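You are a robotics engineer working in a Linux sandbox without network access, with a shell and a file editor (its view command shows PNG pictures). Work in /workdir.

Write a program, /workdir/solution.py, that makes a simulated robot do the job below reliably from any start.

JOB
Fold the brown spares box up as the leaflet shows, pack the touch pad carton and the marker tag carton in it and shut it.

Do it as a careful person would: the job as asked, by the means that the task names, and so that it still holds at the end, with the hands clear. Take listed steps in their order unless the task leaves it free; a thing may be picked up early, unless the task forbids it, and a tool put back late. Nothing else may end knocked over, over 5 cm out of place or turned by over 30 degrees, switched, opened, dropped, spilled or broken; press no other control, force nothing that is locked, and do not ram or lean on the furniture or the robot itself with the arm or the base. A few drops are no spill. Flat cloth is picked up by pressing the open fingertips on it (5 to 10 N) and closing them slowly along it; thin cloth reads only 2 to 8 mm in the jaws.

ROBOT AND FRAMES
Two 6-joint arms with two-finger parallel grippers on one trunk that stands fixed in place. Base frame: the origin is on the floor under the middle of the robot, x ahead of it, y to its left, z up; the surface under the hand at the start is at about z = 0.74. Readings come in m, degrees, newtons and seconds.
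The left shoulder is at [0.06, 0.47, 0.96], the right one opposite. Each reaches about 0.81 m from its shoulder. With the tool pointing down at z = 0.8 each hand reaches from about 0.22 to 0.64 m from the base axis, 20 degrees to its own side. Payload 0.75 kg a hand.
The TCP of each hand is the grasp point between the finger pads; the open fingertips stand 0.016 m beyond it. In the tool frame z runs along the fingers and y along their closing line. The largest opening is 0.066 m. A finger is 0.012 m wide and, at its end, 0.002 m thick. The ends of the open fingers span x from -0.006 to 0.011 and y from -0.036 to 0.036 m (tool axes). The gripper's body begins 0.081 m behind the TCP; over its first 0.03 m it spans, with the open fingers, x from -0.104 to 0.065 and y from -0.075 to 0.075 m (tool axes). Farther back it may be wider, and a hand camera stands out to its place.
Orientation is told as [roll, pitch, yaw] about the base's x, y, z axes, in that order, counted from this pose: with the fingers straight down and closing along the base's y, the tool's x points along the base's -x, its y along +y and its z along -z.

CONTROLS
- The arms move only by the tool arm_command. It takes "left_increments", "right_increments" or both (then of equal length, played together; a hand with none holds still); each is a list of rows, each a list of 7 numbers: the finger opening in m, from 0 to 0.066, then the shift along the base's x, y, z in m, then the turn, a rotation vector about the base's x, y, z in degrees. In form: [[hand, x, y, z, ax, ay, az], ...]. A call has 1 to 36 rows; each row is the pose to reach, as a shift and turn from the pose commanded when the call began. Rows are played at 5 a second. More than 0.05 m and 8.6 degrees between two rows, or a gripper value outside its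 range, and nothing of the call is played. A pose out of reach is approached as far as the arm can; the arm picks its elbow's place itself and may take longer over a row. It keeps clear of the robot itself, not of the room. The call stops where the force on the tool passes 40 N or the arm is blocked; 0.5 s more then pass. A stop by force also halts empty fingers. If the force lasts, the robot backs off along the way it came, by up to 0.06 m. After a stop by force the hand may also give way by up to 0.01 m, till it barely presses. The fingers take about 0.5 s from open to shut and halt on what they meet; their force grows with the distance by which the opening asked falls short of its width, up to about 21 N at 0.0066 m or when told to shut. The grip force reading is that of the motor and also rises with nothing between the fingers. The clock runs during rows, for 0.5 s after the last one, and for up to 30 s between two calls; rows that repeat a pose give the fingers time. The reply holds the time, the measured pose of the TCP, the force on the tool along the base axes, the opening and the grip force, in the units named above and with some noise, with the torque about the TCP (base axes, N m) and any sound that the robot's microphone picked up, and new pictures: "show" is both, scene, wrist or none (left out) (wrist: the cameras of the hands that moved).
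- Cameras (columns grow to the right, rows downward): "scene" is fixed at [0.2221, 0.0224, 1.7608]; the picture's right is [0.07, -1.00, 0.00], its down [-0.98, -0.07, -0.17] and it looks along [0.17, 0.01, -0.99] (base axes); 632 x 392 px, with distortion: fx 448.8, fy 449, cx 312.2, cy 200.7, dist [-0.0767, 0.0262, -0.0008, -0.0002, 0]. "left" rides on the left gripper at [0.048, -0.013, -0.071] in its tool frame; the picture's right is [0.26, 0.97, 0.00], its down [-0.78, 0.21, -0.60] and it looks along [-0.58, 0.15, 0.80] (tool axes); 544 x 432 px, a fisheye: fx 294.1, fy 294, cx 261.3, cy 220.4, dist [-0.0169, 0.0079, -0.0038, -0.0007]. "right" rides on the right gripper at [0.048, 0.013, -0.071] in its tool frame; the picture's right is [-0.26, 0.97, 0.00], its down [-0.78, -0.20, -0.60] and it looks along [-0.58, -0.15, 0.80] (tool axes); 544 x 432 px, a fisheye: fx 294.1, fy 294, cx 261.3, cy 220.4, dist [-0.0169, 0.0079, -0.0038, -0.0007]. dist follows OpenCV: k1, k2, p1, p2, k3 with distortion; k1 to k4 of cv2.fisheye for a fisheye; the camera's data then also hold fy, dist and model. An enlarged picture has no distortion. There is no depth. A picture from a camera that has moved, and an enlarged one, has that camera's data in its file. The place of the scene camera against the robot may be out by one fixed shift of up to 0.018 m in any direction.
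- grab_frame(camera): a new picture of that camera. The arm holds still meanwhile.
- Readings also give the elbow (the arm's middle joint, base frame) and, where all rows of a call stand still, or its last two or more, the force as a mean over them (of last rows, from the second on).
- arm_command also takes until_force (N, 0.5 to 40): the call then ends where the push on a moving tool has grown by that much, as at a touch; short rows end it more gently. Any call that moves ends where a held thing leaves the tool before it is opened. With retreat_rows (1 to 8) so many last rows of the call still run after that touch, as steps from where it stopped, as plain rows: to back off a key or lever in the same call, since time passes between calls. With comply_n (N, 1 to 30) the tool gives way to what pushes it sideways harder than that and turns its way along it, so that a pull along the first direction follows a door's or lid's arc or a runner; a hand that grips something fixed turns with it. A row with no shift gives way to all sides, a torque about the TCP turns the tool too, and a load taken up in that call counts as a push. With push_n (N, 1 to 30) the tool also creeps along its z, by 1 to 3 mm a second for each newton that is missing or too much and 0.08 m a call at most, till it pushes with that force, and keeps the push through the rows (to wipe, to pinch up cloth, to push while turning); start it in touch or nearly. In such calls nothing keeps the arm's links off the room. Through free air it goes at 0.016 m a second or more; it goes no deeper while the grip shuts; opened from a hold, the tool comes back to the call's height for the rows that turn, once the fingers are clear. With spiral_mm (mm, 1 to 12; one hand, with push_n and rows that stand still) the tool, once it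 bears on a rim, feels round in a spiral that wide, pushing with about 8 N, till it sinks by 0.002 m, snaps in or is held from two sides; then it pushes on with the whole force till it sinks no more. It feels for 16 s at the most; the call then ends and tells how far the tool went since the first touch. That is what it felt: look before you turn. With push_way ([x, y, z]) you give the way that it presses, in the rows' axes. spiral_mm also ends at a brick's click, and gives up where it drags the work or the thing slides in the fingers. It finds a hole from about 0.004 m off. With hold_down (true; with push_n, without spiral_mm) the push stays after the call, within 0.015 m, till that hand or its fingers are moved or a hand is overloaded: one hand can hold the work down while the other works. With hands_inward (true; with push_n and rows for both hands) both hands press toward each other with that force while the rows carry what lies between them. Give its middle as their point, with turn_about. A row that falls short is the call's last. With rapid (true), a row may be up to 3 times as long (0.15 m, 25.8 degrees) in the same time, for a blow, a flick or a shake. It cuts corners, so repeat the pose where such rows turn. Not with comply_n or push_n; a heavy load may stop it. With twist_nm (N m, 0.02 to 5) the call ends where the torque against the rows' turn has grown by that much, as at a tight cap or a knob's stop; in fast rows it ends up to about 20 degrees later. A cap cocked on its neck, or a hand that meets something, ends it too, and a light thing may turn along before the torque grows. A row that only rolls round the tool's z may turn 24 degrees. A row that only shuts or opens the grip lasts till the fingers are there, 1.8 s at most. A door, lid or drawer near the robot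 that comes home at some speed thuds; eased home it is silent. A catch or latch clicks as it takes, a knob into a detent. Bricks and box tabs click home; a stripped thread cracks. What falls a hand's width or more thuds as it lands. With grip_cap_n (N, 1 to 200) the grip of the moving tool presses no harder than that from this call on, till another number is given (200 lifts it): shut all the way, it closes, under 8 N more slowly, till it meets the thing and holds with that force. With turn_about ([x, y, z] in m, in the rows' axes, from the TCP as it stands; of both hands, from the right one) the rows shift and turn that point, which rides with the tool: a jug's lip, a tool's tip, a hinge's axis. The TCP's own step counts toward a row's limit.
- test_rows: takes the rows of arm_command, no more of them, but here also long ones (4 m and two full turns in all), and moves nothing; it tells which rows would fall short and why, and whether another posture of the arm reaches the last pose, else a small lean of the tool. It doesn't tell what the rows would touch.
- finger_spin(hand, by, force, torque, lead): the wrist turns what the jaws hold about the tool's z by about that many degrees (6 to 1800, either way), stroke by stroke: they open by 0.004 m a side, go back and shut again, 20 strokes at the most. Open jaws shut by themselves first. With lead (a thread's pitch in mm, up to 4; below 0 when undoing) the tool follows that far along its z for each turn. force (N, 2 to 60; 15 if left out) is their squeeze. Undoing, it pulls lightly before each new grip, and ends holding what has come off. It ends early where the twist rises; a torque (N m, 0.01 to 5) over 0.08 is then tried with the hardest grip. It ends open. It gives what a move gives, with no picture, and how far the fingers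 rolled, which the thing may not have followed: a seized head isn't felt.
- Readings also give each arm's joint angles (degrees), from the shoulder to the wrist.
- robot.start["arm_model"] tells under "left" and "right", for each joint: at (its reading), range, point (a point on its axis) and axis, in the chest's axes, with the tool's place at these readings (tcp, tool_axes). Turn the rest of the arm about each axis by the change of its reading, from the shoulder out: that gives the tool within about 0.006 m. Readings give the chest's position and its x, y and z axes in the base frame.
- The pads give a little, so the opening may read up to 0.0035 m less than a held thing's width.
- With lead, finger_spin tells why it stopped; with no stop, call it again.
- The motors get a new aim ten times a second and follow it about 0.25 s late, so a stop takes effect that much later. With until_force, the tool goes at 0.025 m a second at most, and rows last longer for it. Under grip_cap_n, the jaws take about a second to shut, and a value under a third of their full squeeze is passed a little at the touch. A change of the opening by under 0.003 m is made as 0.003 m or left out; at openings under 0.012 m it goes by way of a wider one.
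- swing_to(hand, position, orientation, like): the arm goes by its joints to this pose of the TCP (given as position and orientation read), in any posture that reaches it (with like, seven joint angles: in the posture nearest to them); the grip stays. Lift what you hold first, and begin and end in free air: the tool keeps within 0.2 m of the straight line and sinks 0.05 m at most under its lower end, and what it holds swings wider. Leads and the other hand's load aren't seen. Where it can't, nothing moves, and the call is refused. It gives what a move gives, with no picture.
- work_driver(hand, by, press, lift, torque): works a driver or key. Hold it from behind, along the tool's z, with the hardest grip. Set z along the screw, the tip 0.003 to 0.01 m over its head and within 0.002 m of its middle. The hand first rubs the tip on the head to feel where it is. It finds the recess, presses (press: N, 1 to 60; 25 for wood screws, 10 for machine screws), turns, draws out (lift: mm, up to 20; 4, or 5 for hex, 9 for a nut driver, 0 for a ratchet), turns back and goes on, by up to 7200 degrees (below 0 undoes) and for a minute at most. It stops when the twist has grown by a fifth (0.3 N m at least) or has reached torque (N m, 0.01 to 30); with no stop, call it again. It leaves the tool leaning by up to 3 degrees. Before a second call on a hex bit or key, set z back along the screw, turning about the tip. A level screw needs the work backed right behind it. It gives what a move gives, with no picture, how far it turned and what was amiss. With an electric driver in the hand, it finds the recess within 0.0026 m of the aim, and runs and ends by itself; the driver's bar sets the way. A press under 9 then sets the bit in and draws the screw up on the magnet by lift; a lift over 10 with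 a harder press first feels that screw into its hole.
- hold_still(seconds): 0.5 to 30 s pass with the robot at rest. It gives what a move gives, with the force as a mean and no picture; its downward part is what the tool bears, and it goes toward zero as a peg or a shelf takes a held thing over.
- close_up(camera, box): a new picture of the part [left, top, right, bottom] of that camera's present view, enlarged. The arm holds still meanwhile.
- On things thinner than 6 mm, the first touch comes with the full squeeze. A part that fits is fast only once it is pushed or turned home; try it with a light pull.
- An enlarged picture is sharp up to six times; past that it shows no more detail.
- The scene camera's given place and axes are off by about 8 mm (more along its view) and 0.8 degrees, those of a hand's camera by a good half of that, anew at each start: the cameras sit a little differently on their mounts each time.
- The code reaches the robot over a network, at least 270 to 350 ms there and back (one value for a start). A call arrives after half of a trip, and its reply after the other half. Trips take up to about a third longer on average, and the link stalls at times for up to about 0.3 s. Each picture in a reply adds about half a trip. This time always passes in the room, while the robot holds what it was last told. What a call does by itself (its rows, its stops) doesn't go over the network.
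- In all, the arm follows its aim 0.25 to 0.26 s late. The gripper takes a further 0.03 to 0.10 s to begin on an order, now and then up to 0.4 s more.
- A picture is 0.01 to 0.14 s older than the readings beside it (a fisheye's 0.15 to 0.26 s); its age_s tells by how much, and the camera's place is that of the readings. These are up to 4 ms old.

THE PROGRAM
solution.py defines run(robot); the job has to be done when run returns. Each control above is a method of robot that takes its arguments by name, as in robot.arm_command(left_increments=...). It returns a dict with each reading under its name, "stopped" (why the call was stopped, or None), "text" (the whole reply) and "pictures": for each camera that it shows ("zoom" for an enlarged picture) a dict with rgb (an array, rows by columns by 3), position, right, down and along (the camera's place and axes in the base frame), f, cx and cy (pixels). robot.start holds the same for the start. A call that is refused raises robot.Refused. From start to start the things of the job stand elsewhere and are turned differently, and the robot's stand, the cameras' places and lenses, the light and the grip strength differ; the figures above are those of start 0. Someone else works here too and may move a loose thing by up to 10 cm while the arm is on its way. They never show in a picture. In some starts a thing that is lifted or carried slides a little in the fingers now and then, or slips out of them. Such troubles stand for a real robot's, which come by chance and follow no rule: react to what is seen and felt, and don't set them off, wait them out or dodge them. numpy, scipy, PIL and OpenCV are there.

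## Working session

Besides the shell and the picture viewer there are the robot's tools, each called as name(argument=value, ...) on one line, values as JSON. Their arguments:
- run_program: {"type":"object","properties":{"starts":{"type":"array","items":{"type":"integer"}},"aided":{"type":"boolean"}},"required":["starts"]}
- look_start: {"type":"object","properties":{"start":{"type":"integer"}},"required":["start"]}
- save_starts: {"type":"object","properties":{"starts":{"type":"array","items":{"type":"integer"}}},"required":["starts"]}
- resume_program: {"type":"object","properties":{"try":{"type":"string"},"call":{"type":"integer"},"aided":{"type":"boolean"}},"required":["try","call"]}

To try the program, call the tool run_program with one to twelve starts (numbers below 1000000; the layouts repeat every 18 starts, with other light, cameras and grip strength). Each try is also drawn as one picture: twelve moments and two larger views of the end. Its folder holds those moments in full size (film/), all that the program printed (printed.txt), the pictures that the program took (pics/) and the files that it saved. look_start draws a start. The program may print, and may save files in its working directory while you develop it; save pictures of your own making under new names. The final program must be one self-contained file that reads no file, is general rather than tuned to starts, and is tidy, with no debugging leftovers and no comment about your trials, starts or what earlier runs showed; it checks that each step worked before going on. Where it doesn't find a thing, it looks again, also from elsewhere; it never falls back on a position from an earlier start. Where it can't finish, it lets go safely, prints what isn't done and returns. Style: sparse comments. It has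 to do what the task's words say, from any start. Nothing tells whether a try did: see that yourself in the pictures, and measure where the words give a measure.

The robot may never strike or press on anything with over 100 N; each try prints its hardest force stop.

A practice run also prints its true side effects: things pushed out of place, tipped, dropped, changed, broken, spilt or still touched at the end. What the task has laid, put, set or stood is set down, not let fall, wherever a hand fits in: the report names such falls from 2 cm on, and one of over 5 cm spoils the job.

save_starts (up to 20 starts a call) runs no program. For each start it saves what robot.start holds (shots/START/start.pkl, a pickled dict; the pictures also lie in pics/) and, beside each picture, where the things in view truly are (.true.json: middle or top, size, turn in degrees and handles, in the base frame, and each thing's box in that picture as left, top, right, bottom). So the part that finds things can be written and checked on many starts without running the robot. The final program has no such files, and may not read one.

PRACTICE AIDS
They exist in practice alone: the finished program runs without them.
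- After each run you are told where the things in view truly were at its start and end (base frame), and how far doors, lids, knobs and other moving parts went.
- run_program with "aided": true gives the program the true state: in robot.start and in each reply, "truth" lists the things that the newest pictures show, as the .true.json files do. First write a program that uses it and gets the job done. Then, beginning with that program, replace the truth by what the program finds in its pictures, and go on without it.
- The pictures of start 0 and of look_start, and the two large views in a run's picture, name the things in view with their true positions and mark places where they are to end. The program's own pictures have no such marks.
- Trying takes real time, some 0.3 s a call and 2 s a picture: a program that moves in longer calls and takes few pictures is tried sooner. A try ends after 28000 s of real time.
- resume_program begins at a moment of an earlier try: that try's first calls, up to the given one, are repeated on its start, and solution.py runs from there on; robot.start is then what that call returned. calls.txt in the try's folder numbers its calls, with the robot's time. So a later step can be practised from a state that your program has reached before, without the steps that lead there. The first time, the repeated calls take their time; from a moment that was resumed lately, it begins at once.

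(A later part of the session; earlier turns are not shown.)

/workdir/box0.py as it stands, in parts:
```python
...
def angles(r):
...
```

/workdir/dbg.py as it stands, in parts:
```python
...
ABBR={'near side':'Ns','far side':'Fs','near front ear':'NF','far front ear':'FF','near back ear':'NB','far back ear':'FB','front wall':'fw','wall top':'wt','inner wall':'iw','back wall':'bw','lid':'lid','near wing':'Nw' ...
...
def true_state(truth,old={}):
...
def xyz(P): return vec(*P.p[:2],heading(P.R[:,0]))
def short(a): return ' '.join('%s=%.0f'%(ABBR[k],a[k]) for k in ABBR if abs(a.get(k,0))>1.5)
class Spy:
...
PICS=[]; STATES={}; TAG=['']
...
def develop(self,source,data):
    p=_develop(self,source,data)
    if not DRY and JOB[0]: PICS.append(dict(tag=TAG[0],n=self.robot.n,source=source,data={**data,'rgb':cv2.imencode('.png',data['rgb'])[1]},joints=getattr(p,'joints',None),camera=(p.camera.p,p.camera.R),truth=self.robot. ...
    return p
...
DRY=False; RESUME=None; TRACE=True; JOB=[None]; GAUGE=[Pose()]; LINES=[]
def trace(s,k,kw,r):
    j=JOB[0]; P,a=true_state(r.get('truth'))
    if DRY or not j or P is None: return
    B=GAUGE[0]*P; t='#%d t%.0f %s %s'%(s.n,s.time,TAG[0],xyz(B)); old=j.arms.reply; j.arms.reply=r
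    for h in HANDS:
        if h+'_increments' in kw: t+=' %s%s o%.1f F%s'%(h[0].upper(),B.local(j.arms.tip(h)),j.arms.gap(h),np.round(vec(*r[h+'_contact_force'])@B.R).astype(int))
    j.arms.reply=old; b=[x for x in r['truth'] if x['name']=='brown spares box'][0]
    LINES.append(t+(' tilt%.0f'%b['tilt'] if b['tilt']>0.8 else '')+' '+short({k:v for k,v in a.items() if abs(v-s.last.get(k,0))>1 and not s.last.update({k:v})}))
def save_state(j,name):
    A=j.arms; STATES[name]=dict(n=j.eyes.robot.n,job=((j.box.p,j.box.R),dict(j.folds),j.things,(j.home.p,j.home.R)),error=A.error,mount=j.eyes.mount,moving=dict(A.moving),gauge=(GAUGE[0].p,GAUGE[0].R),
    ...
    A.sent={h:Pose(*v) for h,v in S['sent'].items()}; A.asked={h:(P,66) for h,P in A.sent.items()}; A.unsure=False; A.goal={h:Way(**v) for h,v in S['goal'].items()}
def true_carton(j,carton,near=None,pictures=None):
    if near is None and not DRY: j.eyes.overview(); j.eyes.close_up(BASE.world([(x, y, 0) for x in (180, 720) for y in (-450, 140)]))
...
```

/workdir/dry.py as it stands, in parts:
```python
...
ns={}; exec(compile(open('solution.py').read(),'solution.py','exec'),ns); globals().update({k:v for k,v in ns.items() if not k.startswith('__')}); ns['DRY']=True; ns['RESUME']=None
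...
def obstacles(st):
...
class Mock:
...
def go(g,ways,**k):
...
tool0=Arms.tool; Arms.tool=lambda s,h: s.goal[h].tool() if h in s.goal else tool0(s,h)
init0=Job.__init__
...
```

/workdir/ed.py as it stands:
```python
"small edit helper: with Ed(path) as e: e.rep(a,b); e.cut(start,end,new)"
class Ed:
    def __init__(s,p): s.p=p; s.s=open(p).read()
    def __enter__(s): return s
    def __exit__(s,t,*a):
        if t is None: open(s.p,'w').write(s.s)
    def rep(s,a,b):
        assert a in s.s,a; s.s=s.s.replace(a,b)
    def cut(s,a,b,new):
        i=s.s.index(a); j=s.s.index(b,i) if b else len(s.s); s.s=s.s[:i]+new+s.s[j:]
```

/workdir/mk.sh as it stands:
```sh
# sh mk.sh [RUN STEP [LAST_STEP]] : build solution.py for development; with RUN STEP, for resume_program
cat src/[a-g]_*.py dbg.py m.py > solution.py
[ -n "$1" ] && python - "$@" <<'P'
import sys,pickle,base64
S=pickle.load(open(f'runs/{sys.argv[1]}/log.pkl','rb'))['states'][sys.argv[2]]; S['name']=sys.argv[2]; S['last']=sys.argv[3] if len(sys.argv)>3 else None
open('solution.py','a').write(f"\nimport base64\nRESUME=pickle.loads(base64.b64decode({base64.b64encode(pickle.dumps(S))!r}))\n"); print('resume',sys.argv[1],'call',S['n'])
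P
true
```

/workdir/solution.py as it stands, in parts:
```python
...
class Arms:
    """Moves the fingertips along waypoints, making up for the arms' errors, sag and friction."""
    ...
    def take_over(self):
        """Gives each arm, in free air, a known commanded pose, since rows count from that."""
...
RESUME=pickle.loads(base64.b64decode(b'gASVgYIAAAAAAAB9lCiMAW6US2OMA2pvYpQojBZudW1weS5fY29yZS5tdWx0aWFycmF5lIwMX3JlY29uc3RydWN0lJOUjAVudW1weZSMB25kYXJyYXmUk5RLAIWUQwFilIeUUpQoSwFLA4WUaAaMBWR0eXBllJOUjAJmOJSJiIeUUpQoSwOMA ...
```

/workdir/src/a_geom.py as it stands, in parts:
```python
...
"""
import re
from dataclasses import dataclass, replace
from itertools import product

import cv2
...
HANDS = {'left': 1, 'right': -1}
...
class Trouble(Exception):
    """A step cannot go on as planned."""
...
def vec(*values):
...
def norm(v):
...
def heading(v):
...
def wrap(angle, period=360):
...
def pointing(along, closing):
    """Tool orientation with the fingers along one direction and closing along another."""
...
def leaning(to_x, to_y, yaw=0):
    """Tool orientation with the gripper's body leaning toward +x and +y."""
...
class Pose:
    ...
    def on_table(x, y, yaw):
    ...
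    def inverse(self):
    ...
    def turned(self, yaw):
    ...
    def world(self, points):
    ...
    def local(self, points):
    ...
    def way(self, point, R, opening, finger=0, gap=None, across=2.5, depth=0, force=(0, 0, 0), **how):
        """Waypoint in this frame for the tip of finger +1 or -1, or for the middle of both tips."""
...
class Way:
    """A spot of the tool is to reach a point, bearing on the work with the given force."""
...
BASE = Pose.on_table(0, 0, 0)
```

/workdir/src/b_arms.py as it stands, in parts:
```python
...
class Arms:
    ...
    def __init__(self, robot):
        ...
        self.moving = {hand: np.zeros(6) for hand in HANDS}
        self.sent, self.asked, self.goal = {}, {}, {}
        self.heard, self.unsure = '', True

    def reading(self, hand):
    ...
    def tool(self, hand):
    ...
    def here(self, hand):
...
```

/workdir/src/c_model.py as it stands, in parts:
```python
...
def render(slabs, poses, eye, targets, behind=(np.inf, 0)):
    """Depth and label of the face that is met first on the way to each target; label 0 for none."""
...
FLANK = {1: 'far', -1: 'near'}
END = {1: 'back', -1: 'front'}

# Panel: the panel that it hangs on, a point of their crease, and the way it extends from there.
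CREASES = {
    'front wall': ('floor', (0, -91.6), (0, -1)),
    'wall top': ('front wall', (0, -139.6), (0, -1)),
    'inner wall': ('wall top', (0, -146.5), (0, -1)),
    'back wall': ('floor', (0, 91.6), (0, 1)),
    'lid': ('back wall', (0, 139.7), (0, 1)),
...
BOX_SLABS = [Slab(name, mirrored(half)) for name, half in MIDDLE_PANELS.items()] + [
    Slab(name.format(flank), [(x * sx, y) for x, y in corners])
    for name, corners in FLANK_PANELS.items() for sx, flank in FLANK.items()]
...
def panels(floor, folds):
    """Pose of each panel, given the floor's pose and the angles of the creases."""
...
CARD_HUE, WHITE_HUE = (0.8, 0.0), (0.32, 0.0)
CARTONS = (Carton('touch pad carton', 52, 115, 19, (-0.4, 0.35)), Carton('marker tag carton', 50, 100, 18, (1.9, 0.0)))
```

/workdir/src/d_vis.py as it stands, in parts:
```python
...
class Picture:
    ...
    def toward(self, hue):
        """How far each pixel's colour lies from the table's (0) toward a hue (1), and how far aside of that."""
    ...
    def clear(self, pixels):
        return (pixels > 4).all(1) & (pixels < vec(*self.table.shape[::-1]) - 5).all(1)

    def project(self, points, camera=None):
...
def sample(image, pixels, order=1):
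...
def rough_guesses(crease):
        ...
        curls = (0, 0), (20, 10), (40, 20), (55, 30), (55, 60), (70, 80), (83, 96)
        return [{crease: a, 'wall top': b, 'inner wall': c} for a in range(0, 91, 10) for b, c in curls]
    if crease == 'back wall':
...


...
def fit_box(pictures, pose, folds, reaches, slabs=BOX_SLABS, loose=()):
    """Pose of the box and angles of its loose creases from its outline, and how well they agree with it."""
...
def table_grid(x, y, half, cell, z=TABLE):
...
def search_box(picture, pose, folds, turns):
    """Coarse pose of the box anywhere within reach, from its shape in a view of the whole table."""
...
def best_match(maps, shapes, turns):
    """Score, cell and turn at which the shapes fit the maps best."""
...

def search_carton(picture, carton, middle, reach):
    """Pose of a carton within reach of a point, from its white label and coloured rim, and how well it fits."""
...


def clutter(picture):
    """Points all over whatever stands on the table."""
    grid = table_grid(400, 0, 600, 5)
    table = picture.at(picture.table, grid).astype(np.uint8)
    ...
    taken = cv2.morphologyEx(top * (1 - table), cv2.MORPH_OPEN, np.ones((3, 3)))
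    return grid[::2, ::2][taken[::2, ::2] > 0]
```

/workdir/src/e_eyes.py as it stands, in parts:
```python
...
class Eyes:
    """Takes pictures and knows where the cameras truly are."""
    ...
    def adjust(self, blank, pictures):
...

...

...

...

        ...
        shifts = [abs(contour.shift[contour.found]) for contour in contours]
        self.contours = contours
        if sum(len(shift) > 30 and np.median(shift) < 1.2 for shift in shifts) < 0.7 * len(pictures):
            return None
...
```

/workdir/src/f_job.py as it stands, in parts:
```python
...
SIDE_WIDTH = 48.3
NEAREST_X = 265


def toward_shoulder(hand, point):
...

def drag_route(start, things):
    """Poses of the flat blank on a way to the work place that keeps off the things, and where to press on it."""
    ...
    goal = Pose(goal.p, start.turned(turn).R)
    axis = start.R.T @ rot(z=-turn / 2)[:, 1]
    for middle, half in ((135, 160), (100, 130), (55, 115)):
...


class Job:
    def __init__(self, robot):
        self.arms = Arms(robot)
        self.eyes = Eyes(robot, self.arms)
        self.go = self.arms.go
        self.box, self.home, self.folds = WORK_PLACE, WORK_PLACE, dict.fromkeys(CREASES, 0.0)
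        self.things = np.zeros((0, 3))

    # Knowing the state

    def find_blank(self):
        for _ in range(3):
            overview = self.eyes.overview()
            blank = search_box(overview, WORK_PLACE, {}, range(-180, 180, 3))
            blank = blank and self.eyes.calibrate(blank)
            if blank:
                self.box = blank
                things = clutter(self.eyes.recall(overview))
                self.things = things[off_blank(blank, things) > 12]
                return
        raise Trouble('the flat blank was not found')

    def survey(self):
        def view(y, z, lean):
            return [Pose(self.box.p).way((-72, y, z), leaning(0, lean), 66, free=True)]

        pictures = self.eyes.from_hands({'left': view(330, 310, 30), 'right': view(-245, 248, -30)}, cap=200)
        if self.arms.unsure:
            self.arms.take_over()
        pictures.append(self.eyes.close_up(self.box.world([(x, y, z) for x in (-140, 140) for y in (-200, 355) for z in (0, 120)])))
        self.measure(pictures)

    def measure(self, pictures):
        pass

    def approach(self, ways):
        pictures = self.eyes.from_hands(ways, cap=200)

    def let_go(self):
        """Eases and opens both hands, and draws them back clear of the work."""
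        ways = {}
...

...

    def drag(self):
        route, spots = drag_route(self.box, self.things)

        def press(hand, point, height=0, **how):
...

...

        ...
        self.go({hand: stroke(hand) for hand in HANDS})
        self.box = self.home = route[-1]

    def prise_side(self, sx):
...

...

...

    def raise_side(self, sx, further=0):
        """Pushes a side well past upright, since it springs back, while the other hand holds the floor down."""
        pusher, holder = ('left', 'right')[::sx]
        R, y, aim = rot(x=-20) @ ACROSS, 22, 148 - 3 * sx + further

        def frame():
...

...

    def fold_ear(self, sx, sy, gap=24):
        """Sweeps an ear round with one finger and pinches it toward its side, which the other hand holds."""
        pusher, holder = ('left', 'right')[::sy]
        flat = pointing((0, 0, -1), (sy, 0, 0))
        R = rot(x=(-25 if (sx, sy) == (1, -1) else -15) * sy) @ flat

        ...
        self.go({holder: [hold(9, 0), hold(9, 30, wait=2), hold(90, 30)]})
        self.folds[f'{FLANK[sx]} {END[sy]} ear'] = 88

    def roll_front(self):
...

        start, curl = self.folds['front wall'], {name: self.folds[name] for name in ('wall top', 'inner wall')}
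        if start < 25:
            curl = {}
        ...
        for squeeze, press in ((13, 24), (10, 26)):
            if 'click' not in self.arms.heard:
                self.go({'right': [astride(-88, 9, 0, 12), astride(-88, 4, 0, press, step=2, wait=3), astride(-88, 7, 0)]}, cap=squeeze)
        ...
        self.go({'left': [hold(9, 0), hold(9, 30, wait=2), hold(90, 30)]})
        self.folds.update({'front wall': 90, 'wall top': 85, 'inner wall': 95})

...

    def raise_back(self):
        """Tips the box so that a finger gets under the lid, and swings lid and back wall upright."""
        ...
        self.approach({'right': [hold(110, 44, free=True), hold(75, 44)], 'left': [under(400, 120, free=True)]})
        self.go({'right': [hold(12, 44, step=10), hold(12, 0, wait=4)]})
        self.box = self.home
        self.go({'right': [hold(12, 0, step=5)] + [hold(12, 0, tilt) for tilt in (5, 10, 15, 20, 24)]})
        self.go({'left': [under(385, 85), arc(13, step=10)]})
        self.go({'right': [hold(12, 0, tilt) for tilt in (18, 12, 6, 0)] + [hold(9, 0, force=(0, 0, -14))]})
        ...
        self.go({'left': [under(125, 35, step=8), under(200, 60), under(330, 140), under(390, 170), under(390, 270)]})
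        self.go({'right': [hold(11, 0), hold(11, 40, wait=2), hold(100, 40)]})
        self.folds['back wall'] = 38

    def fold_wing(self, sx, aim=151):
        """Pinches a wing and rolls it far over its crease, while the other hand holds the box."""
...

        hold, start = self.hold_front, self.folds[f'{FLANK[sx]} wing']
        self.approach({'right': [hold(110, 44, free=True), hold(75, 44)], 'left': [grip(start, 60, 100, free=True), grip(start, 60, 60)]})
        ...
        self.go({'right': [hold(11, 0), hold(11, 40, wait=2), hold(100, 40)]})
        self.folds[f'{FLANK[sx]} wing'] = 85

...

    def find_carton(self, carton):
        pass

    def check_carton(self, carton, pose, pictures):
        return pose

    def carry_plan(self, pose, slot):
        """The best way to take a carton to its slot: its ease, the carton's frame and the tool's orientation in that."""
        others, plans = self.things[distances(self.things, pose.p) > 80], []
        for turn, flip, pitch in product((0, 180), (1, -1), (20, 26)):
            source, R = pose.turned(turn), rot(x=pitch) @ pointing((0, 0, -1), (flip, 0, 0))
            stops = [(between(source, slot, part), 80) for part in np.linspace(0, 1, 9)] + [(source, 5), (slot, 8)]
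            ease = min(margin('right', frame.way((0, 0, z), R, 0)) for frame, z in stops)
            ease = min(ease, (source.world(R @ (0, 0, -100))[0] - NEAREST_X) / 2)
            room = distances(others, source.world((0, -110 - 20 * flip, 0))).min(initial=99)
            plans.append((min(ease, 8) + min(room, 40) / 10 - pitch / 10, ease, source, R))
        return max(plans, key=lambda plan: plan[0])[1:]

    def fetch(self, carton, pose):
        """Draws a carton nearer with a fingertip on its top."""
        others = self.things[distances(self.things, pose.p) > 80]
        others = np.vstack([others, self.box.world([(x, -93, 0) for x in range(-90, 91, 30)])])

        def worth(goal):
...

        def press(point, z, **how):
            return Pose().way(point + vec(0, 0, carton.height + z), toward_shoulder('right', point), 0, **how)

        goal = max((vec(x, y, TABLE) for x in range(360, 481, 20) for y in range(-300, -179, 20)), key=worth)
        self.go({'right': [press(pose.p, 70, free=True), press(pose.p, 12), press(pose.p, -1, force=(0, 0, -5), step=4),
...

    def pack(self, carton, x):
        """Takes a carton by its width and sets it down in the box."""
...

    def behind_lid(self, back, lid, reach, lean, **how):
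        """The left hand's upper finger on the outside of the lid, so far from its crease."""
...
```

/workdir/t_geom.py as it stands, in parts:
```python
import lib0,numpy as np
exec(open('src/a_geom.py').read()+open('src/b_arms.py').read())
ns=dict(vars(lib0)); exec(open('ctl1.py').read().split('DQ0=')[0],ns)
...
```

```bash
cd /workdir; grep -h "heard" runs/04[2-9]*/printed.txt runs/05*/printed.txt | sed 's/#[0-9]*//' | sort | uniq -c; sed -n 1,81p dry.py | cut -c1-220
```

```text
      8    ['heard: click, click']
"kinematic dry run with clearance checks: python dry.py layout..."
import sys,pickle,json,io,contextlib,traceback,itertools
import lib0
cn=dict(vars(lib0)); exec(open('box0.py').read(),cn); exec(open('coll.py').read(),cn)
ns={}; exec(compile(open('solution.py').read(),'solution.py','exec'),ns); globals().update({k:v for k,v in ns.items() if not k.startswith('__')}); ns['DRY']=True; ns['RESUME']=None
Hull,_box,hdist=cn['Hull'],cn['_box'],cn['hdist']; I=(np.eye(3),np.zeros(3))
TRUE=json.load(open('true_pose.json'))
def obstacles(st):
    T={x['name']:x for x in json.load(open(f'shots/{st}/pics/000_scene.true.json'))['things']}; O={}
    for k in('touch pad carton','marker tag carton'):
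        s=vec(*T[k]['size'])*500; O[k[:6]]=(Hull(_box((-s[0],s[0]),(-s[1],s[1]),(-s[2],s[2]))),(rot(z=T[k]['yaw']),vec(*T[k]['centre'])*1e3))
    b={9:(.5,-.42),14:(.72,-.1)}.get(st) or T['tennis ball']['centre']; u=np.random.default_rng(0).normal(size=(60,3)); O['ball']=(Hull(unit(u)*35,20),(np.eye(3),vec(b[0]*1e3,b[1]*1e3,777)))
    L=[(665,165,740),(425,517,740),(779,246,1002),(541,598,1002),(900,330,740)] if st==14 else [(640,-150,740),(640,350,740),(782,-150,1002),(782,350,1002),(950,0,740)]
    O['leaflet']=(Hull(np.array(L,float),20),I); return O
class Mock:
    class Refused(Exception): pass
    def __init__(s,st):
        s.start=pickle.load(open(f'shots/{st}/start.pkl','rb')); s.start['truth']=json.load(open(f'shots/{st}/pics/000_scene.true.json'))['things']; s.r=dict(s.start,stopped=None,text=''); s.c={}; s.r['pictures']['zoom']
    def put(s,h,P,o=None):
        s.r=dict(s.r); s.r[h+'_position']=list(P.p/1e3); s.r[h+'_orientation']=list(Rotation.from_matrix(P.R@DOWN).as_euler('xyz',degrees=True)); s.c[h]=P
        if o is not None: s.r[h+'_opening']=o if o>0 or s.r[h+"_opening"]<0.05 else 0.062 if s.r[h+"_opening"]>0.06 else 0.052
    def arm_command(s,**k):
        for h in HANDS:
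            rows=k.get(h+'_increments')
            if not rows: continue
            assert len(rows)<=36; P=last=s.c[h]
            for r in rows:
                N=Pose(P.p+vec(*r[1:4])*1e3,rot(*r[4:])@P.R); assert norm(N.p-last.p)<=50 and norm(rotvec(N.R@last.R.T))<=8.6 and 0<=r[0]<=0.066; last=N; s.put(h,N,r[0])
        return s.r
    def swing_to(s,hand,position,orientation,like=None): s.put(hand,Pose(vec(*position)*1e3,Rotation.from_euler('xyz',orientation,degrees=True).as_matrix()@DOWN)); return s.r
    def grab_frame(s,**k): return s.r
    close_up=hold_still=grab_frame
import os; ONLY=os.environ.get('FROM')
go0=Arms.go; SEEN={}; CUR={}
OLD={'near side':'Ls','far side':'Rs','near front ear':'LF','far front ear':'RF','near back ear':'LB','far back ear':'RB','front wall':'fw','wall top':'wt','inner wall':'iw','back wall':'bw','lid':'lid','near wing':'Lw',
def go(g,ways,**k):
    path=g.path(ways); cur=dict(g.goal); bad={}; last={}
    for i,row in enumerate(path):
        cur.update(row)
        for h,w in row.items():
            q=joints(h,w.tool())
            if q is None: bad[h[0],'REACH']=0; continue
            if q[1]>65 or q[4]<14 or abs(q[5])>170 or abs(q[3])>170 or q[4]>121 or (h in last and abs(q-last[h]).max()>20): bad[h[0],'JOINT']=str(q.round())
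            last[h]=q
        if i%3 and i<len(path)-1: continue
        G={h:cn['gripper'](h,w.tool().p/1e3,w.R,max(w.opening,2*abs(w.spot[1]))/1e3) for h,w in cur.items()}; job=CUR.get('job')
        D=cn['clearance'](G,(job.box.p/1e3,job.box.R,{OLD[k]:v for k,v in job.folds.items()}) if job and any(w.free for own in ways.values() for w in own) and not any(w.free is False for own in ways.values() for w in own
        for h,gr in G.items():
            for kk,(a,T) in gr.items():
                for n,(b,U) in OBS.items(): D[h[0]+':'+kk,n]=hdist(a,T,b,U)
        for kk,d in D.items():
            if d<(-3 if kk[0][2:4] in('f+','f-') and kk[1]=='table' else 8): bad[kk]=min(round(d),bad.get(kk,99))
    if bad:
        f=[x for x in traceback.extract_stack() if x.filename=='solution.py' and x.name not in('go','from_hands','approach')][-1]; t='  %s:%d '%(f.name,f.lineno)+' '.join('%s-%s:%s'%(*k,v) for k,v in bad.items())
        if t not in SEEN: SEEN[t]=1; print(st,t,file=sys.stderr)
    go0(g,ways,**k)
def free_rows(g,ways):
    n=max(max([i+1 for i,w in enumerate(own) if w.free],default=0) for own in ways.values()); return len(g.path({h:own[:n] for h,own in ways.items()}))
Arms.go=go
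tool0=Arms.tool; Arms.tool=lambda s,h: s.goal[h].tool() if h in s.goal else tool0(s,h)
init0=Job.__init__
def init(s,r): init0(s,r); CUR['job']=s
Job.__init__=init
def adjust(s,blank,pictures): s.contours=[]; t=TRUE[st]; return Pose.on_table(t[0]*1e3,t[1]*1e3,t[2])
Eyes.adjust=adjust
fetch0=Job.fetch
def fetch(j,c,pose):
    fetch0(j,c,pose); T=[t for t in j.eyes.robot.truth if t['name']==c.name][0]; g=j.arms.goal['right'].point; print(st,'fetch',c.name,pose.p.round(),g.round(),file=sys.stderr); T['centre']=list(g/1e3); OBS.pop(c.name[:6
Job.fetch=fetch
pack0=Job.pack
def pack(j,c,x): OBS.pop(c.name[:6],0); pack0(j,c,x)
Job.pack=pack
def sc(pic,c):
    T={x['name']:x for x in json.load(open(f'shots/{st}/pics/000_scene.true.json'))['things']}[c.name]; return Pose.on_table(T['centre'][0]*1e3,T['centre'][1]*1e3,T['yaw'])
ns['search_carton']=sc; ns['clutter']=lambda p:np.vstack([Pose(U[1],U[0]).world(np.array([(x,y,0) for x in (-25,0,25) for y in (-55,0,55)])*(1,1 if n!='ball' else .5,1)) for n,(b,U) in OBS.items() if n!='leaflet'])
for st in map(int,sys.argv[1:]):
    OBS=obstacles(st); ns['OBS']=OBS; m=Mock(st)
    if ONLY: ns['SKIP']=ONLY
    with contextlib.redirect_stdout(io.StringIO()) as o: ns['run'](m)
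    print(*[l for l in o.getvalue().split('\n') if 'FAILED' in l or 'trouble' in l])
print('dry done')
```

```bash
cd /workdir; cp -r src old/src_ctx7; python - <<'E'
from ed import Ed
with Ed('src/a_geom.py') as e:
    e.rep("from itertools import product\n","from functools import partial\nfrom itertools import product\nfrom typing import Callable\n")
with Ed('src/c_model.py') as e:
    e.rep("END = {1: 'back', -1: 'front'}\n","END = {1: 'back', -1: 'front'}\nFRONT = 'front wall', 'wall top', 'inner wall'\n")
with Ed('src/d_vis.py') as e:
    e.rep("[{crease: a, 'wall top': b, 'inner wall': c} for a in range(0, 91, 10) for b, c in curls]","[dict(zip(FRONT, (angle, *curl))) for angle in range(0, 91, 10) for curl in curls]")
    e.cut('def clutter(picture):','    grid = table_grid(400, 0, 600, 5)','''def clutter(picture):
    """Points all over whatever stands on the table, and points beyond its edges."""
''')
    e.rep("    return grid[::2, ::2][taken[::2, ::2] > 0]","    return grid[::2, ::2][taken[::2, ::2] > 0], grid[::2, ::2][top[::2, ::2] == 0]")
    e.cut('def search_carton(picture','def clutter(','''def search_carton(pictures, carton, middle, reach):
    """Pose of a carton within reach of a point, from its white label and coloured rim, or None."""
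    x, y, _ = abs(table_grid(0, 0, 64, 2)).transpose(2, 0, 1)
    label, top = (np.clip(np.minimum(carton.width * kx - x, carton.length * ky - y) / 2 + 0.5, 0, 1)
                  for kx, ky in ((0.4, 0.42), (0.5, 0.5)))
    shapes = np.dstack([2 * label - top, 2 * top - 2.5 * label]).astype(np.float32)
    grid, found = table_grid(*middle[:2], reach + 64, 2, middle[2] + carton.height), []
    for picture in pictures:
        pixels = picture.project(grid)
        known = picture.clear(pixels) & (sample(picture.light, pixels) > np.log(32))
        share, aside = (sample(image, pixels) for image in picture.toward(carton.hue))
        white = (np.linalg.norm(picture.colour - WHITE_HUE, axis=2) < 0.2) & ~picture.table
        rim = np.where(aside < 0.25 + 0.15 * share, np.clip(5 * share - 2, -1, 1), -1)
        maps = np.dstack([2 * sample(white, pixels) - 1, rim]) * known[..., None]
        found.append(best_match(maps.astype(np.float32), shapes, range(0, 180, 3)))
    score, cell, turn = max(found)
    return Pose.on_table(*grid[cell][:2], turn) if score > 0.42 else None


''')
    e.rep("(pixels > 4).all(1) & (pixels < vec(*self.table.shape[::-1]) - 5).all(1)","(pixels > 4).all(-1) & (pixels < vec(*self.table.shape[::-1]) - 5).all(-1)")
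with Ed('src/e_eyes.py') as e:
    e.rep("        self.contours = contours\n","")
with Ed('src/f_job.py') as e:
    e.cut('def drag_route(start, things):',"    axis = start.R.T",'''def work_place(things):
    places = [Pose((dx, dy, 0)) * WORK_PLACE for dx in (0, -15) for dy in range(0, 41, 10)]
    return max(places, key=lambda place: min(room_round(place, things), 15) - norm(place.p - WORK_PLACE.p) / 10)


def drag_route(start, home, things):
    """Poses of the blank on a way home that keeps off the things, and where to press on it."""
    turn = np.clip(wrap(-heading(start.R[:, 0])), -70, 70)
    goal = Pose(home.p, start.turned(turn).R)
''')
    e.cut('class Job:','    def let_go(self):','''class Job:
    def __init__(self, robot):
        self.arms = Arms(robot)
        self.eyes = Eyes(robot, self.arms)
        self.go = self.arms.go
        self.box = self.home = self.doubted = self.things = self.off_table = None
        self.folds, self.shortfall, self.views = dict.fromkeys(CREASES, 0.0), dict.fromkeys(CREASES, 0.0), []

    # Knowing the state

    def find_blank(self):
        self.arms.take_over()
        overview = self.eyes.overview()
        blank = search_box(overview, WORK_PLACE, {}, range(-180, 180, 3))
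        self.box = blank and self.eyes.calibrate(blank)
        if self.box:
            self.note_things(self.eyes.recall(overview))
            self.home = work_place(self.things)

    def note_things(self, overview):
        things, self.off_table = clutter(overview)
        hidden = render(BOX_SLABS, panels(self.box, self.folds), overview.camera.p, things)[1] > 0
        self.things = things[(off_blank(self.box, things) > 12) & ~hidden]

    def survey(self, worked):
        """Measures the box from three sides; where it does not show as expected, seeks it and looks again."""
        def view(y, z, lean):
            return [Pose(self.box.p).way((-72, y, z), leaning(0, lean), 66, free=True)]

        for needed in (0.85, 0.8, 0.6):
            self.views = self.eyes.from_hands({'left': view(330, 310, 30), 'right': view(-245, 248, -30)}, cap=200)
            if self.arms.unsure:
                self.arms.take_over()
            self.views.append(self.eyes.close_up(self.box.world(list(product((-140, 140), (-200, 355), (0, 120))))))
            box, folds, fit = measure_box(self.views, self.box, self.folds, worked)
            if fit > needed:
                self.box, self.folds = box, folds
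                return
            self.box = search_box(self.eyes.overview(), self.box, self.folds, range(-45, 46, 3)) or self.box
        raise Trouble('the box does not look as it should')

    def approach(self, ways, cap=200, carrying=False):
        """Brings the hands near the box and makes sure that it still lies where it was seen."""
        seen, _, fit = fit_box(self.eyes.from_hands(ways, cap=cap, carrying=carrying), self.box, self.folds, (24, 10, 5))
        confirmed = self.doubted and norm(self.doubted.p - self.box.p) < 4
        self.doubted = None
        if not confirmed and (fit < 0.5 or norm(seen.p - self.box.p) > 6):
            self.doubted = self.box
            raise Trouble('the box seems to have moved')

    def astray(self):
        off = self.home.inverse() * self.box
        return max(abs(off.p).max(), 3.6 * abs(heading(off.R[:, 0])))

    def front_lacking(self):
        return 255 - sum(self.folds[name] for name in FRONT)

    def gape(self):
        return 180 - self.folds['back wall'] - self.folds['lid']

    def further(self, crease):
        """By how many degrees a crease has sprung back too far from square in the tries so far."""
        if self.folds[crease] > 60:
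            self.shortfall[crease] = min(self.shortfall[crease] + 90 - self.folds[crease], 12)
        return self.shortfall[crease]

''')
    e.rep('''    def drag(self):
        route, spots = drag_route(self.box, self.things)
''','''    def move_home(self):
        if self.front_lacking() > 0:
            self.drag()
        else:
            self.approach({'right': [self.hold_front(110, 44, free=True), self.hold_front(75, 44)]})
            self.pull_home()
            self.release_front()

    def drag(self):
        """Slides the blank over the table under two fingertips."""
        route, spots = drag_route(self.box, self.home, self.things)
''')
    e.rep('''        self.box = self.home = route[-1]
''','''        self.box = route[-1]

    def fold_side(self, sx):
        if self.folds[f'{FLANK[sx]} side'] < 14:
            self.prise_side(sx)
        else:
            self.raise_side(sx)
''')
    e.rep("def raise_side(self, sx, further=0):","def raise_side(self, sx):")
    e.rep("148 - 3 * sx + further\n","148 - 3 * sx + 0.5 * self.further(f'{FLANK[sx]} side')\n")
    e.rep("def fold_ear(self, sx, sy, gap=24):","def fold_ear(self, sx, sy):")
    e.rep('''        flat = pointing((0, 0, -1), (sy, 0, 0))
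''','''        ear, flat = f'{FLANK[sx]} {END[sy]} ear', pointing((0, 0, -1), (sy, 0, 0))
        gap = 24 - 0.7 * self.further(ear)
''')
    e.rep('''        self.folds[f'{FLANK[sx]} {END[sy]} ear'] = 88
''','''        self.folds[ear] = 89

    def fold_front(self):
        if self.front_lacking() > 0:
            self.roll_front()
        else:
            self.seat_front()
''')
    e.rep('''        start, curl = self.folds['front wall'], {name: self.folds[name] for name in ('wall top', 'inner wall')}
''','''        start, curl = self.folds['front wall'], {name: self.folds[name] for name in FRONT[1:]}
        self.arms.heard = ''
''')
    e.rep("if 'click' not in self.arms.heard:","if self.arms.heard.count('click') < 2:")
    e.rep("self.folds.update({'front wall': 90, 'wall top': 85, 'inner wall': 95})","self.folds.update(zip(FRONT, (90, 83, 96)))")
    e.rep('''    def raise_back(self):''','''    def pull_home(self):
        self.go({'right': [self.hold_front(12, 44, step=10), self.hold_front(12, 0, wait=4)]})
        self.box = self.home
        self.go({'right': [self.hold_front(12, 0, step=6)]})

    def release_front(self):
        self.go({'right': [self.hold_front(11, 0), self.hold_front(11, 40, wait=2), self.hold_front(100, 40)]})

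    def raise_back(self):''')
    e.rep('''        self.go({'right': [hold(12, 44, step=10), hold(12, 0, wait=4)]})
        self.box = self.home
        self.go({'right': [hold(12, 0, step=5)] + [hold(12, 0, tilt) for tilt in (5, 10, 15, 20, 24)]})
''','''        self.pull_home()
        self.go({'right': [hold(12, 0, tilt) for tilt in (5, 10, 15, 20, 24)]})
''')
s=open('src/f_job.py').read()
s=s.replace("        self.go({'right': [hold(11, 0), hold(11, 40, wait=2), hold(100, 40)]})\n","        self.release_front()\n"); open('src/f_job.py','w').write(s)
with Ed('src/f_job.py') as e:
    e.rep("def fold_wing(self, sx, aim=151):","def fold_wing(self, sx):")
    e.rep("hold, start = self.hold_front, self.folds[f'{FLANK[sx]} wing']","hold, name = self.hold_front, f'{FLANK[sx]} wing'\n        start, aim = self.folds[name], 151 + 0.7 * self.further(name)")
    e.rep("self.folds[f'{FLANK[sx]} wing'] = 85","self.folds[name] = 85")
    e.cut('    def find_carton(self, carton):','    def carry_plan(','''    def find_carton(self, carton):
        """Seeks a carton in the pictures at hand, then from further places."""
        self.note_things(self.eyes.overview())
        views = self.views + [self.eyes.close_up(BASE.world(list(product((180, 720), (-450, 140), [0]))))]
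        for x, y, lean in ((300, -300, 0), (460, -300, 0), (520, -200, -25), (400, -80, 0)):
            pose = search_carton(views, carton, BASE.world((460, -180, 0)), 310)
            if pose:
                return pose
            views = self.eyes.from_hands({'right': [BASE.way((x, y, 250), leaning(lean, -10), 66, free=True)]})
        raise Trouble(f'the {carton.name} was not found')

    def unpacked(self):
        """The cartons that are not seen lying in their places in the box, with these places."""
        left = []
        for carton, x in zip(CARTONS, (35, -35)):
            slot = self.box * Pose((x, 0, 0))
            pose = search_carton(self.views, carton, slot.world((0, 0, 3)), 40)
            corners = [(carton.width / 2 * sx, carton.length / 2 * sy, 0) for sx, sy in product((1, -1), repeat=2)]
            if not pose or (abs(slot.local(pose.world(corners)))[:, :2] > (40, 76)).any():
                left.append((carton, slot))
        return left

''')
    e.cut('    def fetch(self, carton, pose):','        def press(point, z, **how):','''    def fetch(self, carton, pose, slot):
        """Slides a carton, with a fingertip on its top, to where it is easier to take."""
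        others = np.vstack([self.things[distances(self.things, pose.p) > 80], self.off_table,
                            self.box.world([(x, -93, 0) for x in range(-90, 91, 30)])])

        def worth(goal):
            room = [distances(others, pose.p + (goal - pose.p) * part).min() for part in (0.25, 0.5, 0.75, 1)]
            ease = self.carry_plan(Pose(goal, pose.R), slot)[0]
            return min(*room, 60) + min(room[-1], 70) + 6 * min(ease, 6) - norm(goal - pose.p) / 10

''')
    e.rep("for x in range(360, 481, 20) for y in range(-300, -179, 20))","for x in range(360, 541, 30) for y in range(-330, -179, 30))")
    e.cut('    def pack(self, carton, x):','    def behind_lid(','''    def pack(self):
        """Takes the next carton by its width and sets it down in the box."""
        carton, slot = self.unpacked()[0]
        pose = self.find_carton(carton)
        ease, source, R = self.carry_plan(pose, slot)
        if ease < 0:
            self.fetch(carton, pose, slot)
            return

        def at(frame, z, opening, **how):
            return frame.way((0, 0, z), R, opening, **how)

        def set_down(frame, z):
            self.go({'right': [at(frame, 30, 0, step=10), at(frame, z, 0, step=4, wait=1)]}, carrying=True)
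            self.go({'right': [at(frame, z, width + 6, wait=3), at(frame, 40, width + 6, step=8), at(frame, 100, width + 6)]})

        views = self.eyes.from_hands({'right': [at(source, 130, 66, free=True), at(source, 80, 66)]}, cap=200)
        seen = search_carton(views, carton, source.p, 30)
        turn = seen and wrap(heading(source.R.T @ seen.R[:, 0]), 180)
        if not seen or norm(seen.p - source.p) > 20 or abs(turn) > 15:
            raise Trouble(f'the {carton.name} has moved')
        source = Pose(seen.p, source.turned(turn).R)
        self.go({'right': [at(source, 40, 66), at(source, 6, 66, step=8), at(source, 6, 0, wait=5)]}, cap=14)
        width = self.arms.gap('right')
        if abs(width + 1 - carton.width) > 6:
            raise Trouble(f'the {carton.name} is not in the fingers')
        try:
            self.approach({'right': [at(source, 82, 0, step=12), at(slot, 82, 0)]}, cap=None, carrying=True)
        except Trouble:
            if self.arms.gap('right') > width - 6:
                self.go({'right': [at(source, 82, 0)]}, carrying=True)
                set_down(source, 6)
            raise
        set_down(slot, 8.5)

    def close_lid(self):
        """The next move toward a shut lid, whose wings and flap have to be bent far enough to go inside."""
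        slack_wings = [sx for sx in FLANK if self.folds[f'{FLANK[sx]} wing'] < 74]
        if self.gape() < NEARLY_SHUT:
            self.press_lid()
        elif not slack_wings and self.folds['flap'] > 45:
            self.shut()
        elif self.gape() < 105:
            self.reopen()
        elif slack_wings:
            self.fold_wing(slack_wings[0])
        else:
            self.fold_flap()

''')
    e.rep("NEAREST_X = 265\n","NEAREST_X = 265\nNEARLY_SHUT = 22\n")
open('src/g_run.py','w').write('''# The order of work

@dataclass
class Step:
    """An action that is repeated till nothing is lacking; after its last try, the slack may be."""
    name: str
    act: Callable
    lacking: Callable
    worked: tuple = ()
    slack: float = 0
    tries: int = 6


def plan(job):
    def bend(name, act, angle, slack, *others, **how):
        return Step(f'folding the {name}', act, lambda: angle - job.folds[name], (name, *others), slack, **how)

    return [
        Step('sliding the blank within reach', job.move_home, lambda: job.astray() - 9, slack=12, tries=8),
        *(bend(f'{flank} side', partial(job.fold_side, sx), 82, 8, f'{flank} front ear', f'{flank} back ear', tries=10)
          for sx, flank in FLANK.items()),
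        *(bend(f'{FLANK[sx]} {END[sy]} ear', partial(job.fold_ear, sx, sy), 82 + 4 * sy, 8, tries=5) for sx in FLANK for sy in END),
        Step('locking the front wall', job.fold_front, lambda: max(job.front_lacking(), 2 - job.arms.heard.count('click')),
             ('front wall',), slack=2, tries=8),
        bend('back wall', job.raise_back, 25, 5),
        *(bend(f'{flank} wing', partial(job.fold_wing, sx), 80, 6, 'back wall') for sx, flank in FLANK.items()),
        bend('flap', job.fold_flap, 46, 10, 'back wall'),
        Step('packing the cartons', job.pack, lambda: len(job.unpacked()), tries=12),
        Step('shutting the lid', job.close_lid, lambda: job.gape() - 3, ('back wall', 'flap', 'far wing', 'near wing'), 3, 14),
    ]


def attempt(job, act):
    """Returns whether an action ran to its end; if not, the hands let go."""
    try:
        act()
        return True
    except Trouble as trouble:
        print(f'Looking again, since {trouble}.')
        job.let_go()
        return False


def carry_out(job, step):
    smooth = True
    for _ in range(step.tries):
        if step.lacking() <= 0:
            return
        displaced = job.astray() > (28 if smooth else 14) and job.gape() > NEARLY_SHUT
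        smooth = attempt(job, job.move_home if displaced else step.act)
        job.survey(step.worked)
    if step.lacking() > step.slack:
        raise Trouble(f'{step.name} did not succeed')


def run(robot):
    job = Job(robot)
    todo = plan(job)
    try:
        if not any(attempt(job, job.find_blank) and job.box for _ in range(4)):
            raise Trouble('the flat blank was not found')
        while todo:
            carry_out(job, todo[0])
            todo.pop(0)
        print('The box is folded, packed and shut.')
    except (Trouble, robot.Refused) as trouble:
        print(f'Stopping, since {trouble}. Not done: {", ".join(step.name for step in todo)}.')
        with suppress(Trouble):
            job.let_go()
''')
with Ed('src/a_geom.py') as e:
    e.rep("import re\n","import re\nfrom contextlib import suppress\n")
E
cat > m.py <<'E'
_run=run
VERBOSE=False
_survey=Job.survey; _carry=carry_out; _find=Job.find_blank; _attempt=attempt; _measure=measure_box
def measure_box(*a):
    r=_measure(*a)
    if r[2]<0.9: print('  fit %.2f'%r[2])
    return r
def survey(j,worked):
    name=TAG[0]; TAG[0]+='.'; _survey(j,worked); TAG[0]=name; R=j.eyes.robot; t='== %s #%d %s %s'%(name,R.n,xyz(j.box),short({k:j.folds[k] for k in worked+('lid',)*('back wall' in worked)+FRONT*('front wall' in worked)}))
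    if R.truth and not DRY:
        d=xyz((GAUGE[0]*true_state(R.truth)[0]).inverse()*j.box); e={k:j.folds[k]-v for k,v in R.angles.items()}
        bad=('POSE%s'%d if abs(d*(1,1,3)).max()>2.2 else '')+' '.join('%s%+.0f'%(ABBR[k],v) for k,v in e.items() if abs(v)>(4 if k in worked else 9))
        if bad: t+=' ERR '+bad
    LINES.append(t); SUMMARY.append(t)
def attempt(j,act):
    TAG[0]=getattr(act,'func',act).__name__+''.join('%+d'%v for v in getattr(act,'args',())); save_state(j,str(len(STATES))); STATES[str(len(STATES)-1)]['step']=STEP[0]; LINES.append('-- state %d'%(len(STATES)-1))
    n=j.eyes.robot.n; ok=_attempt(j,act)
    if not ok: print('  (in %s, state %d, #%d-%d)'%(TAG[0],len(STATES)-1,n,j.eyes.robot.n))
    return ok
def find_blank(j):
    TAG[0]='cal'
    if RESUME: load_state(j); j.survey(()) if 'pack' in RESUME['step'] else 0; return
    _find(j)
    if j.box and j.eyes.robot.truth and not DRY: GAUGE[0]=j.box*true_state(j.eyes.robot.truth)[0].inverse()
STEP=['']; SUMMARY=[]; COUNT=[]
def carry_out(j,step):
    if RESUME and not STEP[0] and step.name!=RESUME['step']: return
    if RESUME and RESUME['last'] and RESUME['last'] in STEP[0]: return
    STEP[0]=step.name; n=len(SUMMARY)
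    try: _carry(j,step)
    finally: COUNT.append(len(SUMMARY)-n)
_init=Job.__init__
def init(j,robot): _init(j,robot); JOB[0]=j
Job.survey,Job.find_blank,Job.__init__=survey,find_blank,init
def run(robot):
    try: _run(Spy(robot))
    finally:
        print('tries',''.join(map(str,COUNT)),*[s for s in SUMMARY[:-1] if 'ERR' in s][:4],*SUMMARY[-1:],sep='\n')
        if not DRY: pickle.dump(dict(pics=PICS,states=STATES),open('log.pkl','wb')); open('trace.txt','w').write('\n'.join(LINES))
E
python - <<'E'
from ed import Ed
with Ed('dbg.py') as e:
    s=open('dbg.py').read()
s=s[:s.index('def true_carton')]
s=s.replace("belief=((JOB[0].box.p,JOB[0].box.R),dict(JOB[0].folds))","belief=(((JOB[0].box or BASE).p,(JOB[0].box or BASE).R),dict(JOB[0].folds))")
a=s.index('def save_state'); s=s[:a]+'''def pk(P): return P and (P.p,P.R)
def save_state(j,name):
    A=j.arms; STATES[name]=dict(n=j.eyes.robot.n,job=(pk(j.box),dict(j.folds),j.things,pk(j.home),j.off_table,dict(j.shortfall)),error=A.error,mount=j.eyes.mount,moving=dict(A.moving),gauge=pk(GAUGE[0]),
        sent={h:pk(P) for h,P in A.sent.items()},goal={h:vars(w) for h,w in A.goal.items()},heard=A.heard,scene={**j.eyes.scene.data,'rgb':None})
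def load_state(j):
    S=RESUME; A=j.arms; j.box,j.folds,j.things=Pose(*S['job'][0]),dict(S['job'][1]),S['job'][2]; A.error,j.eyes.mount,A.moving,A.heard=S['error'],S['mount'],S['moving'],S['heard']; GAUGE[0]=Pose(*S['gauge']); j.home=Pose(*S['job'][3]); j.off_table,j.shortfall=S['job'][4:6]
    A.sent={h:Pose(*v) for h,v in S['sent'].items()}; A.asked={h:(P,66) for h,P in A.sent.items()}; A.unsure=False; A.goal={h:Way(**v) for h,v in S['goal'].items()}
'''
s=s.replace("""    j=JOB[0]; P,a=true_state(r.get('truth'))
    if DRY or not j or P is None: return
    B=GAUGE[0]*P;""","""    j=JOB[0]; P,a=true_state(r.get('truth'))
    if DRY or not j or not j.box: return
    B=GAUGE[0]*P if P else j.box;""").replace("b=[x for x in r['truth'] if x['name']=='brown spares box'][0]","b=[x for x in r['truth'] if x['name']=='brown spares box'][0] if P else {'tilt':0}")
open('dbg.py','w').write(s)
E
sh mk.sh; python -c "import solution"; python -m pyflakes solution.py 2>&1 | head; sed -n '/^def go(g/,/^tool0/p' dry.py | grep -n "clearance" | cut -c200-500
```

```text
python3.13: No module named pyflakes
ys.values() for w in own[:1]) and i<free_rows(g,ways) else None)
```

```bash
cd /workdir; python - <<'E'
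from ed import Ed
with Ed('src/f_job.py') as e:
    e.cut('        for x, y, lean in ((300, -300, 0)','    def unpacked(self):','''        middle = BASE.world((460, -180, 0))
        pose = search_carton(views, carton, middle, 310)
        for x, y, lean in ((300, -300, 0), (460, -300, 0), (520, -200, -25), (400, -80, 0)):
            if not pose:
                views = self.eyes.from_hands({'right': [BASE.way((x, y, 250), leaning(lean, -10), 66, free=True)]})
                pose = search_carton(views, carton, middle, 310)
        if not pose:
            raise Trouble(f'the {carton.name} was not found')
        return pose

''')
with Ed('src/b_arms.py') as e:
    e.rep("        self.sent, self.asked, self.goal = {}, {}, {}\n","""        self.sent = {hand: self.reading(hand) for hand in HANDS}
        self.goal = {hand: self.here(hand) for hand in HANDS}
        self.asked = {}
""")
s=open('dry.py').read(); s=s[:s.index('fetch0=Job.fetch')].replace("init0=Job.__init__\ndef init(s,r): init0(s,r); CUR['job']=s\nJob.__init__=init\n","init0=Job.__init__\ndef init(s,r): init0(s,r); CUR['job']=s\nJob.__init__=init\n")
s=s.replace("tool0=Arms.tool; Arms.tool=lambda s,h: s.goal[h].tool() if h in s.goal else tool0(s,h)","tool0=Arms.tool; Arms.tool=lambda s,h: s.goal[h].tool() if getattr(s,'unsure',1)==False else tool0(s,h)")
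s=s.replace("stopped=None,text='')","stopped=None,text='heard: click, click')")
s+='''
fetch0=Job.fetch
def fetch(j,c,pose,slot):
    fetch0(j,c,pose,slot); g=j.arms.goal['right'].point; print(st,'fetch',c.name,pose.p.round(),g.round(),file=sys.stderr); CP[c.name]=Pose.on_table(*g[:2],heading(pose.R[:,0])); OBS.pop(c.name[:6],0)
Job.fetch=fetch
pack0=Job.pack
def pack(j):
    c,slot=j.unpacked()[0]; OBS.pop(c.name[:6],0); p=CP[c.name]; pack0(j)
    if p is CP[c.name]: CP[c.name]=slot
Job.pack=pack
ns['search_carton']=lambda pics,c,mid,reach: CP[c.name] if norm(CP[c.name].p-mid)<reach*1.4 else None
ns['measure_box']=lambda v,box,folds,w:(HOOK(box,folds,w) or (box,folds,1)); ns['fit_box']=lambda v,box,folds,r:(box,folds,1)
clutter0=ns['clutter']; ns['clutter']=lambda p:(np.vstack([Pose(U[1],U[0]).world(np.array([(x,y,0) for x in (-25,0,25) for y in (-55,0,55)])*(1,1 if n!='ball' else .5,1)) for n,(b,U) in OBS.items() if n!='leaflet']),clutter0(p)[1])
gap0=Arms.gap; Arms.gap=lambda s,h: 50 if 'pack' in ns['TAG'][0] and s.goal[h].opening==0 else gap0(s,h)
def HOOK(box,folds,w): return None
if os.environ.get('HOOK'): exec(open(os.environ['HOOK']).read())
for st in map(int,sys.argv[1:]):
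    OBS=obstacles(st); m=Mock(st); T={x['name']:x for x in m.start.pop('truth')}; CP={c.name:Pose.on_table(T[c.name]['centre'][0]*1e3,T[c.name]['centre'][1]*1e3,T[c.name]['yaw']) for c in CARTONS}
    for k in ('SUMMARY','COUNT'): ns[k].clear()
    with contextlib.redirect_stdout(io.StringIO()) as o: ns['run'](m)
    print(st,*[l for l in o.getvalue().split('\\n') if l[:2]!='==' and 'heard' not in l])
'''
open('dry.py','w').write(s)
E
sh mk.sh; time python dry.py 14 17 2>&1 | cut -c1-250 & python dry.py 3 7 2>&1 | cut -c1-250; wait
```

```text
Traceback (most recent call last):
  File "/workdir/dry.py", line 85, in <module>
    with contextlib.redirect_stdout(io.StringIO()) as o: ns['run'](m)
                                                         ~~~~~~~~~^^^
  File "solution.py", line 1611, in run
    try: _run(Spy(robot))
         ~~~~^^^^^^^^^^^^
  File "solution.py", line 1508, in run
    if not any(attempt(job, job.find_blank) and job.box for _ in range(4)):
           ~~~^^^^^^^^^^^^^^^^^^^^^^^^^^^^^^^^^^^^^^^^^^^^^^^^^^^^^^^^^^^^
  File "solution.py", line 1508, in <genexpr>
    if not any(attempt(job, job.find_blank) and job.box for _ in range(4)):
               ~~~~~~~^^^^^^^^^^^^^^^^^^^^^
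  File "solution.py", line 1592, in attempt
    n=j.eyes.robot.n; ok=_attempt(j,act)
                         ~~~~~~~~^^^^^^^
  File "solution.py", line 1484, in attempt
    act()
    ~~~^^
  File "solution.py", line 1598, in find_blank
    _find(j)
    ~~~~~^^^
  File "solution.py", line 926, in find_blank
    overview = self.eyes.overview()
  File "solution.py", line 815, in overview
    self.arms.go({hand: [BASE.way((300, 500 * side, 260), leaning(0, 0, -10 * side), 66, free=True, wait=2)]
    ~~~~~~~~~~~~^^^^^^^^^^^^^^^^^^^^^^^^^^^^^^^^^^^^^^^^^^^^^^^^^^^^^^^^^^^^^^^^^^^^^^^^^^^^^^^^^^^^^^^^^^^^
  File "/workdir/dry.py", line 47, in go
    D=cn['clearance'](G,(job.box.p/1e3,job.box.R,{OLD[k]:v for k,v in job.folds.items()}) if job and any(w.free for own in ways.values() for w in own) and not any(w.free is False for own in ways.values() for w in own[:1]) and i<free_rows(g,ways) else
                         ^^^^^^^^^
AttributeError: 'NoneType' object has no attribute 'p'
Traceback (most recent call last):
  File "/workdir/dry.py", line 85, in <module>
    with contextlib.redirect_stdout(io.StringIO()) as o: ns['run'](m)
                                                         ~~~~~~~~~^^^
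  File "solution.py", line 1611, in run
    try: _run(Spy(robot))
         ~~~~^^^^^^^^^^^^
  File "solution.py", line 1508, in run
    if not any(attempt(job, job.find_blank) and job.box for _ in range(4)):
           ~~~^^^^^^^^^^^^^^^^^^^^^^^^^^^^^^^^^^^^^^^^^^^^^^^^^^^^^^^^^^^^
  File "solution.py", line 1508, in <genexpr>
    if not any(attempt(job, job.find_blank) and job.box for _ in range(4)):
               ~~~~~~~^^^^^^^^^^^^^^^^^^^^^
  File "solution.py", line 1592, in attempt
    n=j.eyes.robot.n; ok=_attempt(j,act)
                         ~~~~~~~~^^^^^^^
  File "solution.py", line 1484, in attempt
    act()
    ~~~^^
  File "solution.py", line 1598, in find_blank
    _find(j)
    ~~~~~^^^
  File "solution.py", line 926, in find_blank
    overview = self.eyes.overview()
  File "solution.py", line 815, in overview
    self.arms.go({hand: [BASE.way((300, 500 * side, 260), leaning(0, 0, -10 * side), 66, free=True, wait=2)]
    ~~~~~~~~~~~~^^^^^^^^^^^^^^^^^^^^^^^^^^^^^^^^^^^^^^^^^^^^^^^^^^^^^^^^^^^^^^^^^^^^^^^^^^^^^^^^^^^^^^^^^^^^
  File "/workdir/dry.py", line 47, in go
    D=cn['clearance'](G,(job.box.p/1e3,job.box.R,{OLD[k]:v for k,v in job.folds.items()}) if job and any(w.free for own in ways.values() for w in own) and not any(w.free is False for own in ways.values() for w in own[:1]) and i<free_rows(g,ways) else
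                         ^^^^^^^^^
AttributeError: 'NoneType' object has no attribute 'p'
real	0m0.997s
user	0m0.852s
sys	0m0.080s
```

```bash
cd /workdir; sed -i 's/ if job and any(w.free/ if job and job.box and any(w.free/' dry.py; time python dry.py 14 17 2>&1 | cut -c1-250 | tail -40 & python dry.py 3 7 2>&1 | cut -c1-250 | tail -20; wait
```

```text
14   raise_side:1091 r-JOINT:[58. 40. 97.  6. 14. 53.]
14   raise_side:1092 r-JOINT:[58. 40. 97.  6. 14. 53.]
14   raise_side:1104 r-JOINT:[58. 40. 97.  6. 14. 53.]
14 fetch marker tag carton [589. -59. 740.] [ 540. -180.  848.]
17 fetch marker tag carton [ 233. -246.  740.] [ 450. -240.  848.]
14 The box is folded, packed and shut. tries 12211111111132 
17 The box is folded, packed and shut. tries 12211111111132 
3   roll_front:1179 r:rail-touch :8
3   roll_front:1180 r:rail-touch :8
7   roll_front:1179 r:rail-touch :7
7   roll_front:1180 r:rail-touch :7
3 The box is folded, packed and shut. tries 12211111111122 
7 The box is folded, packed and shut. tries 12211111111122 
real	0m44.511s
user	0m43.873s
sys	0m0.344s
```

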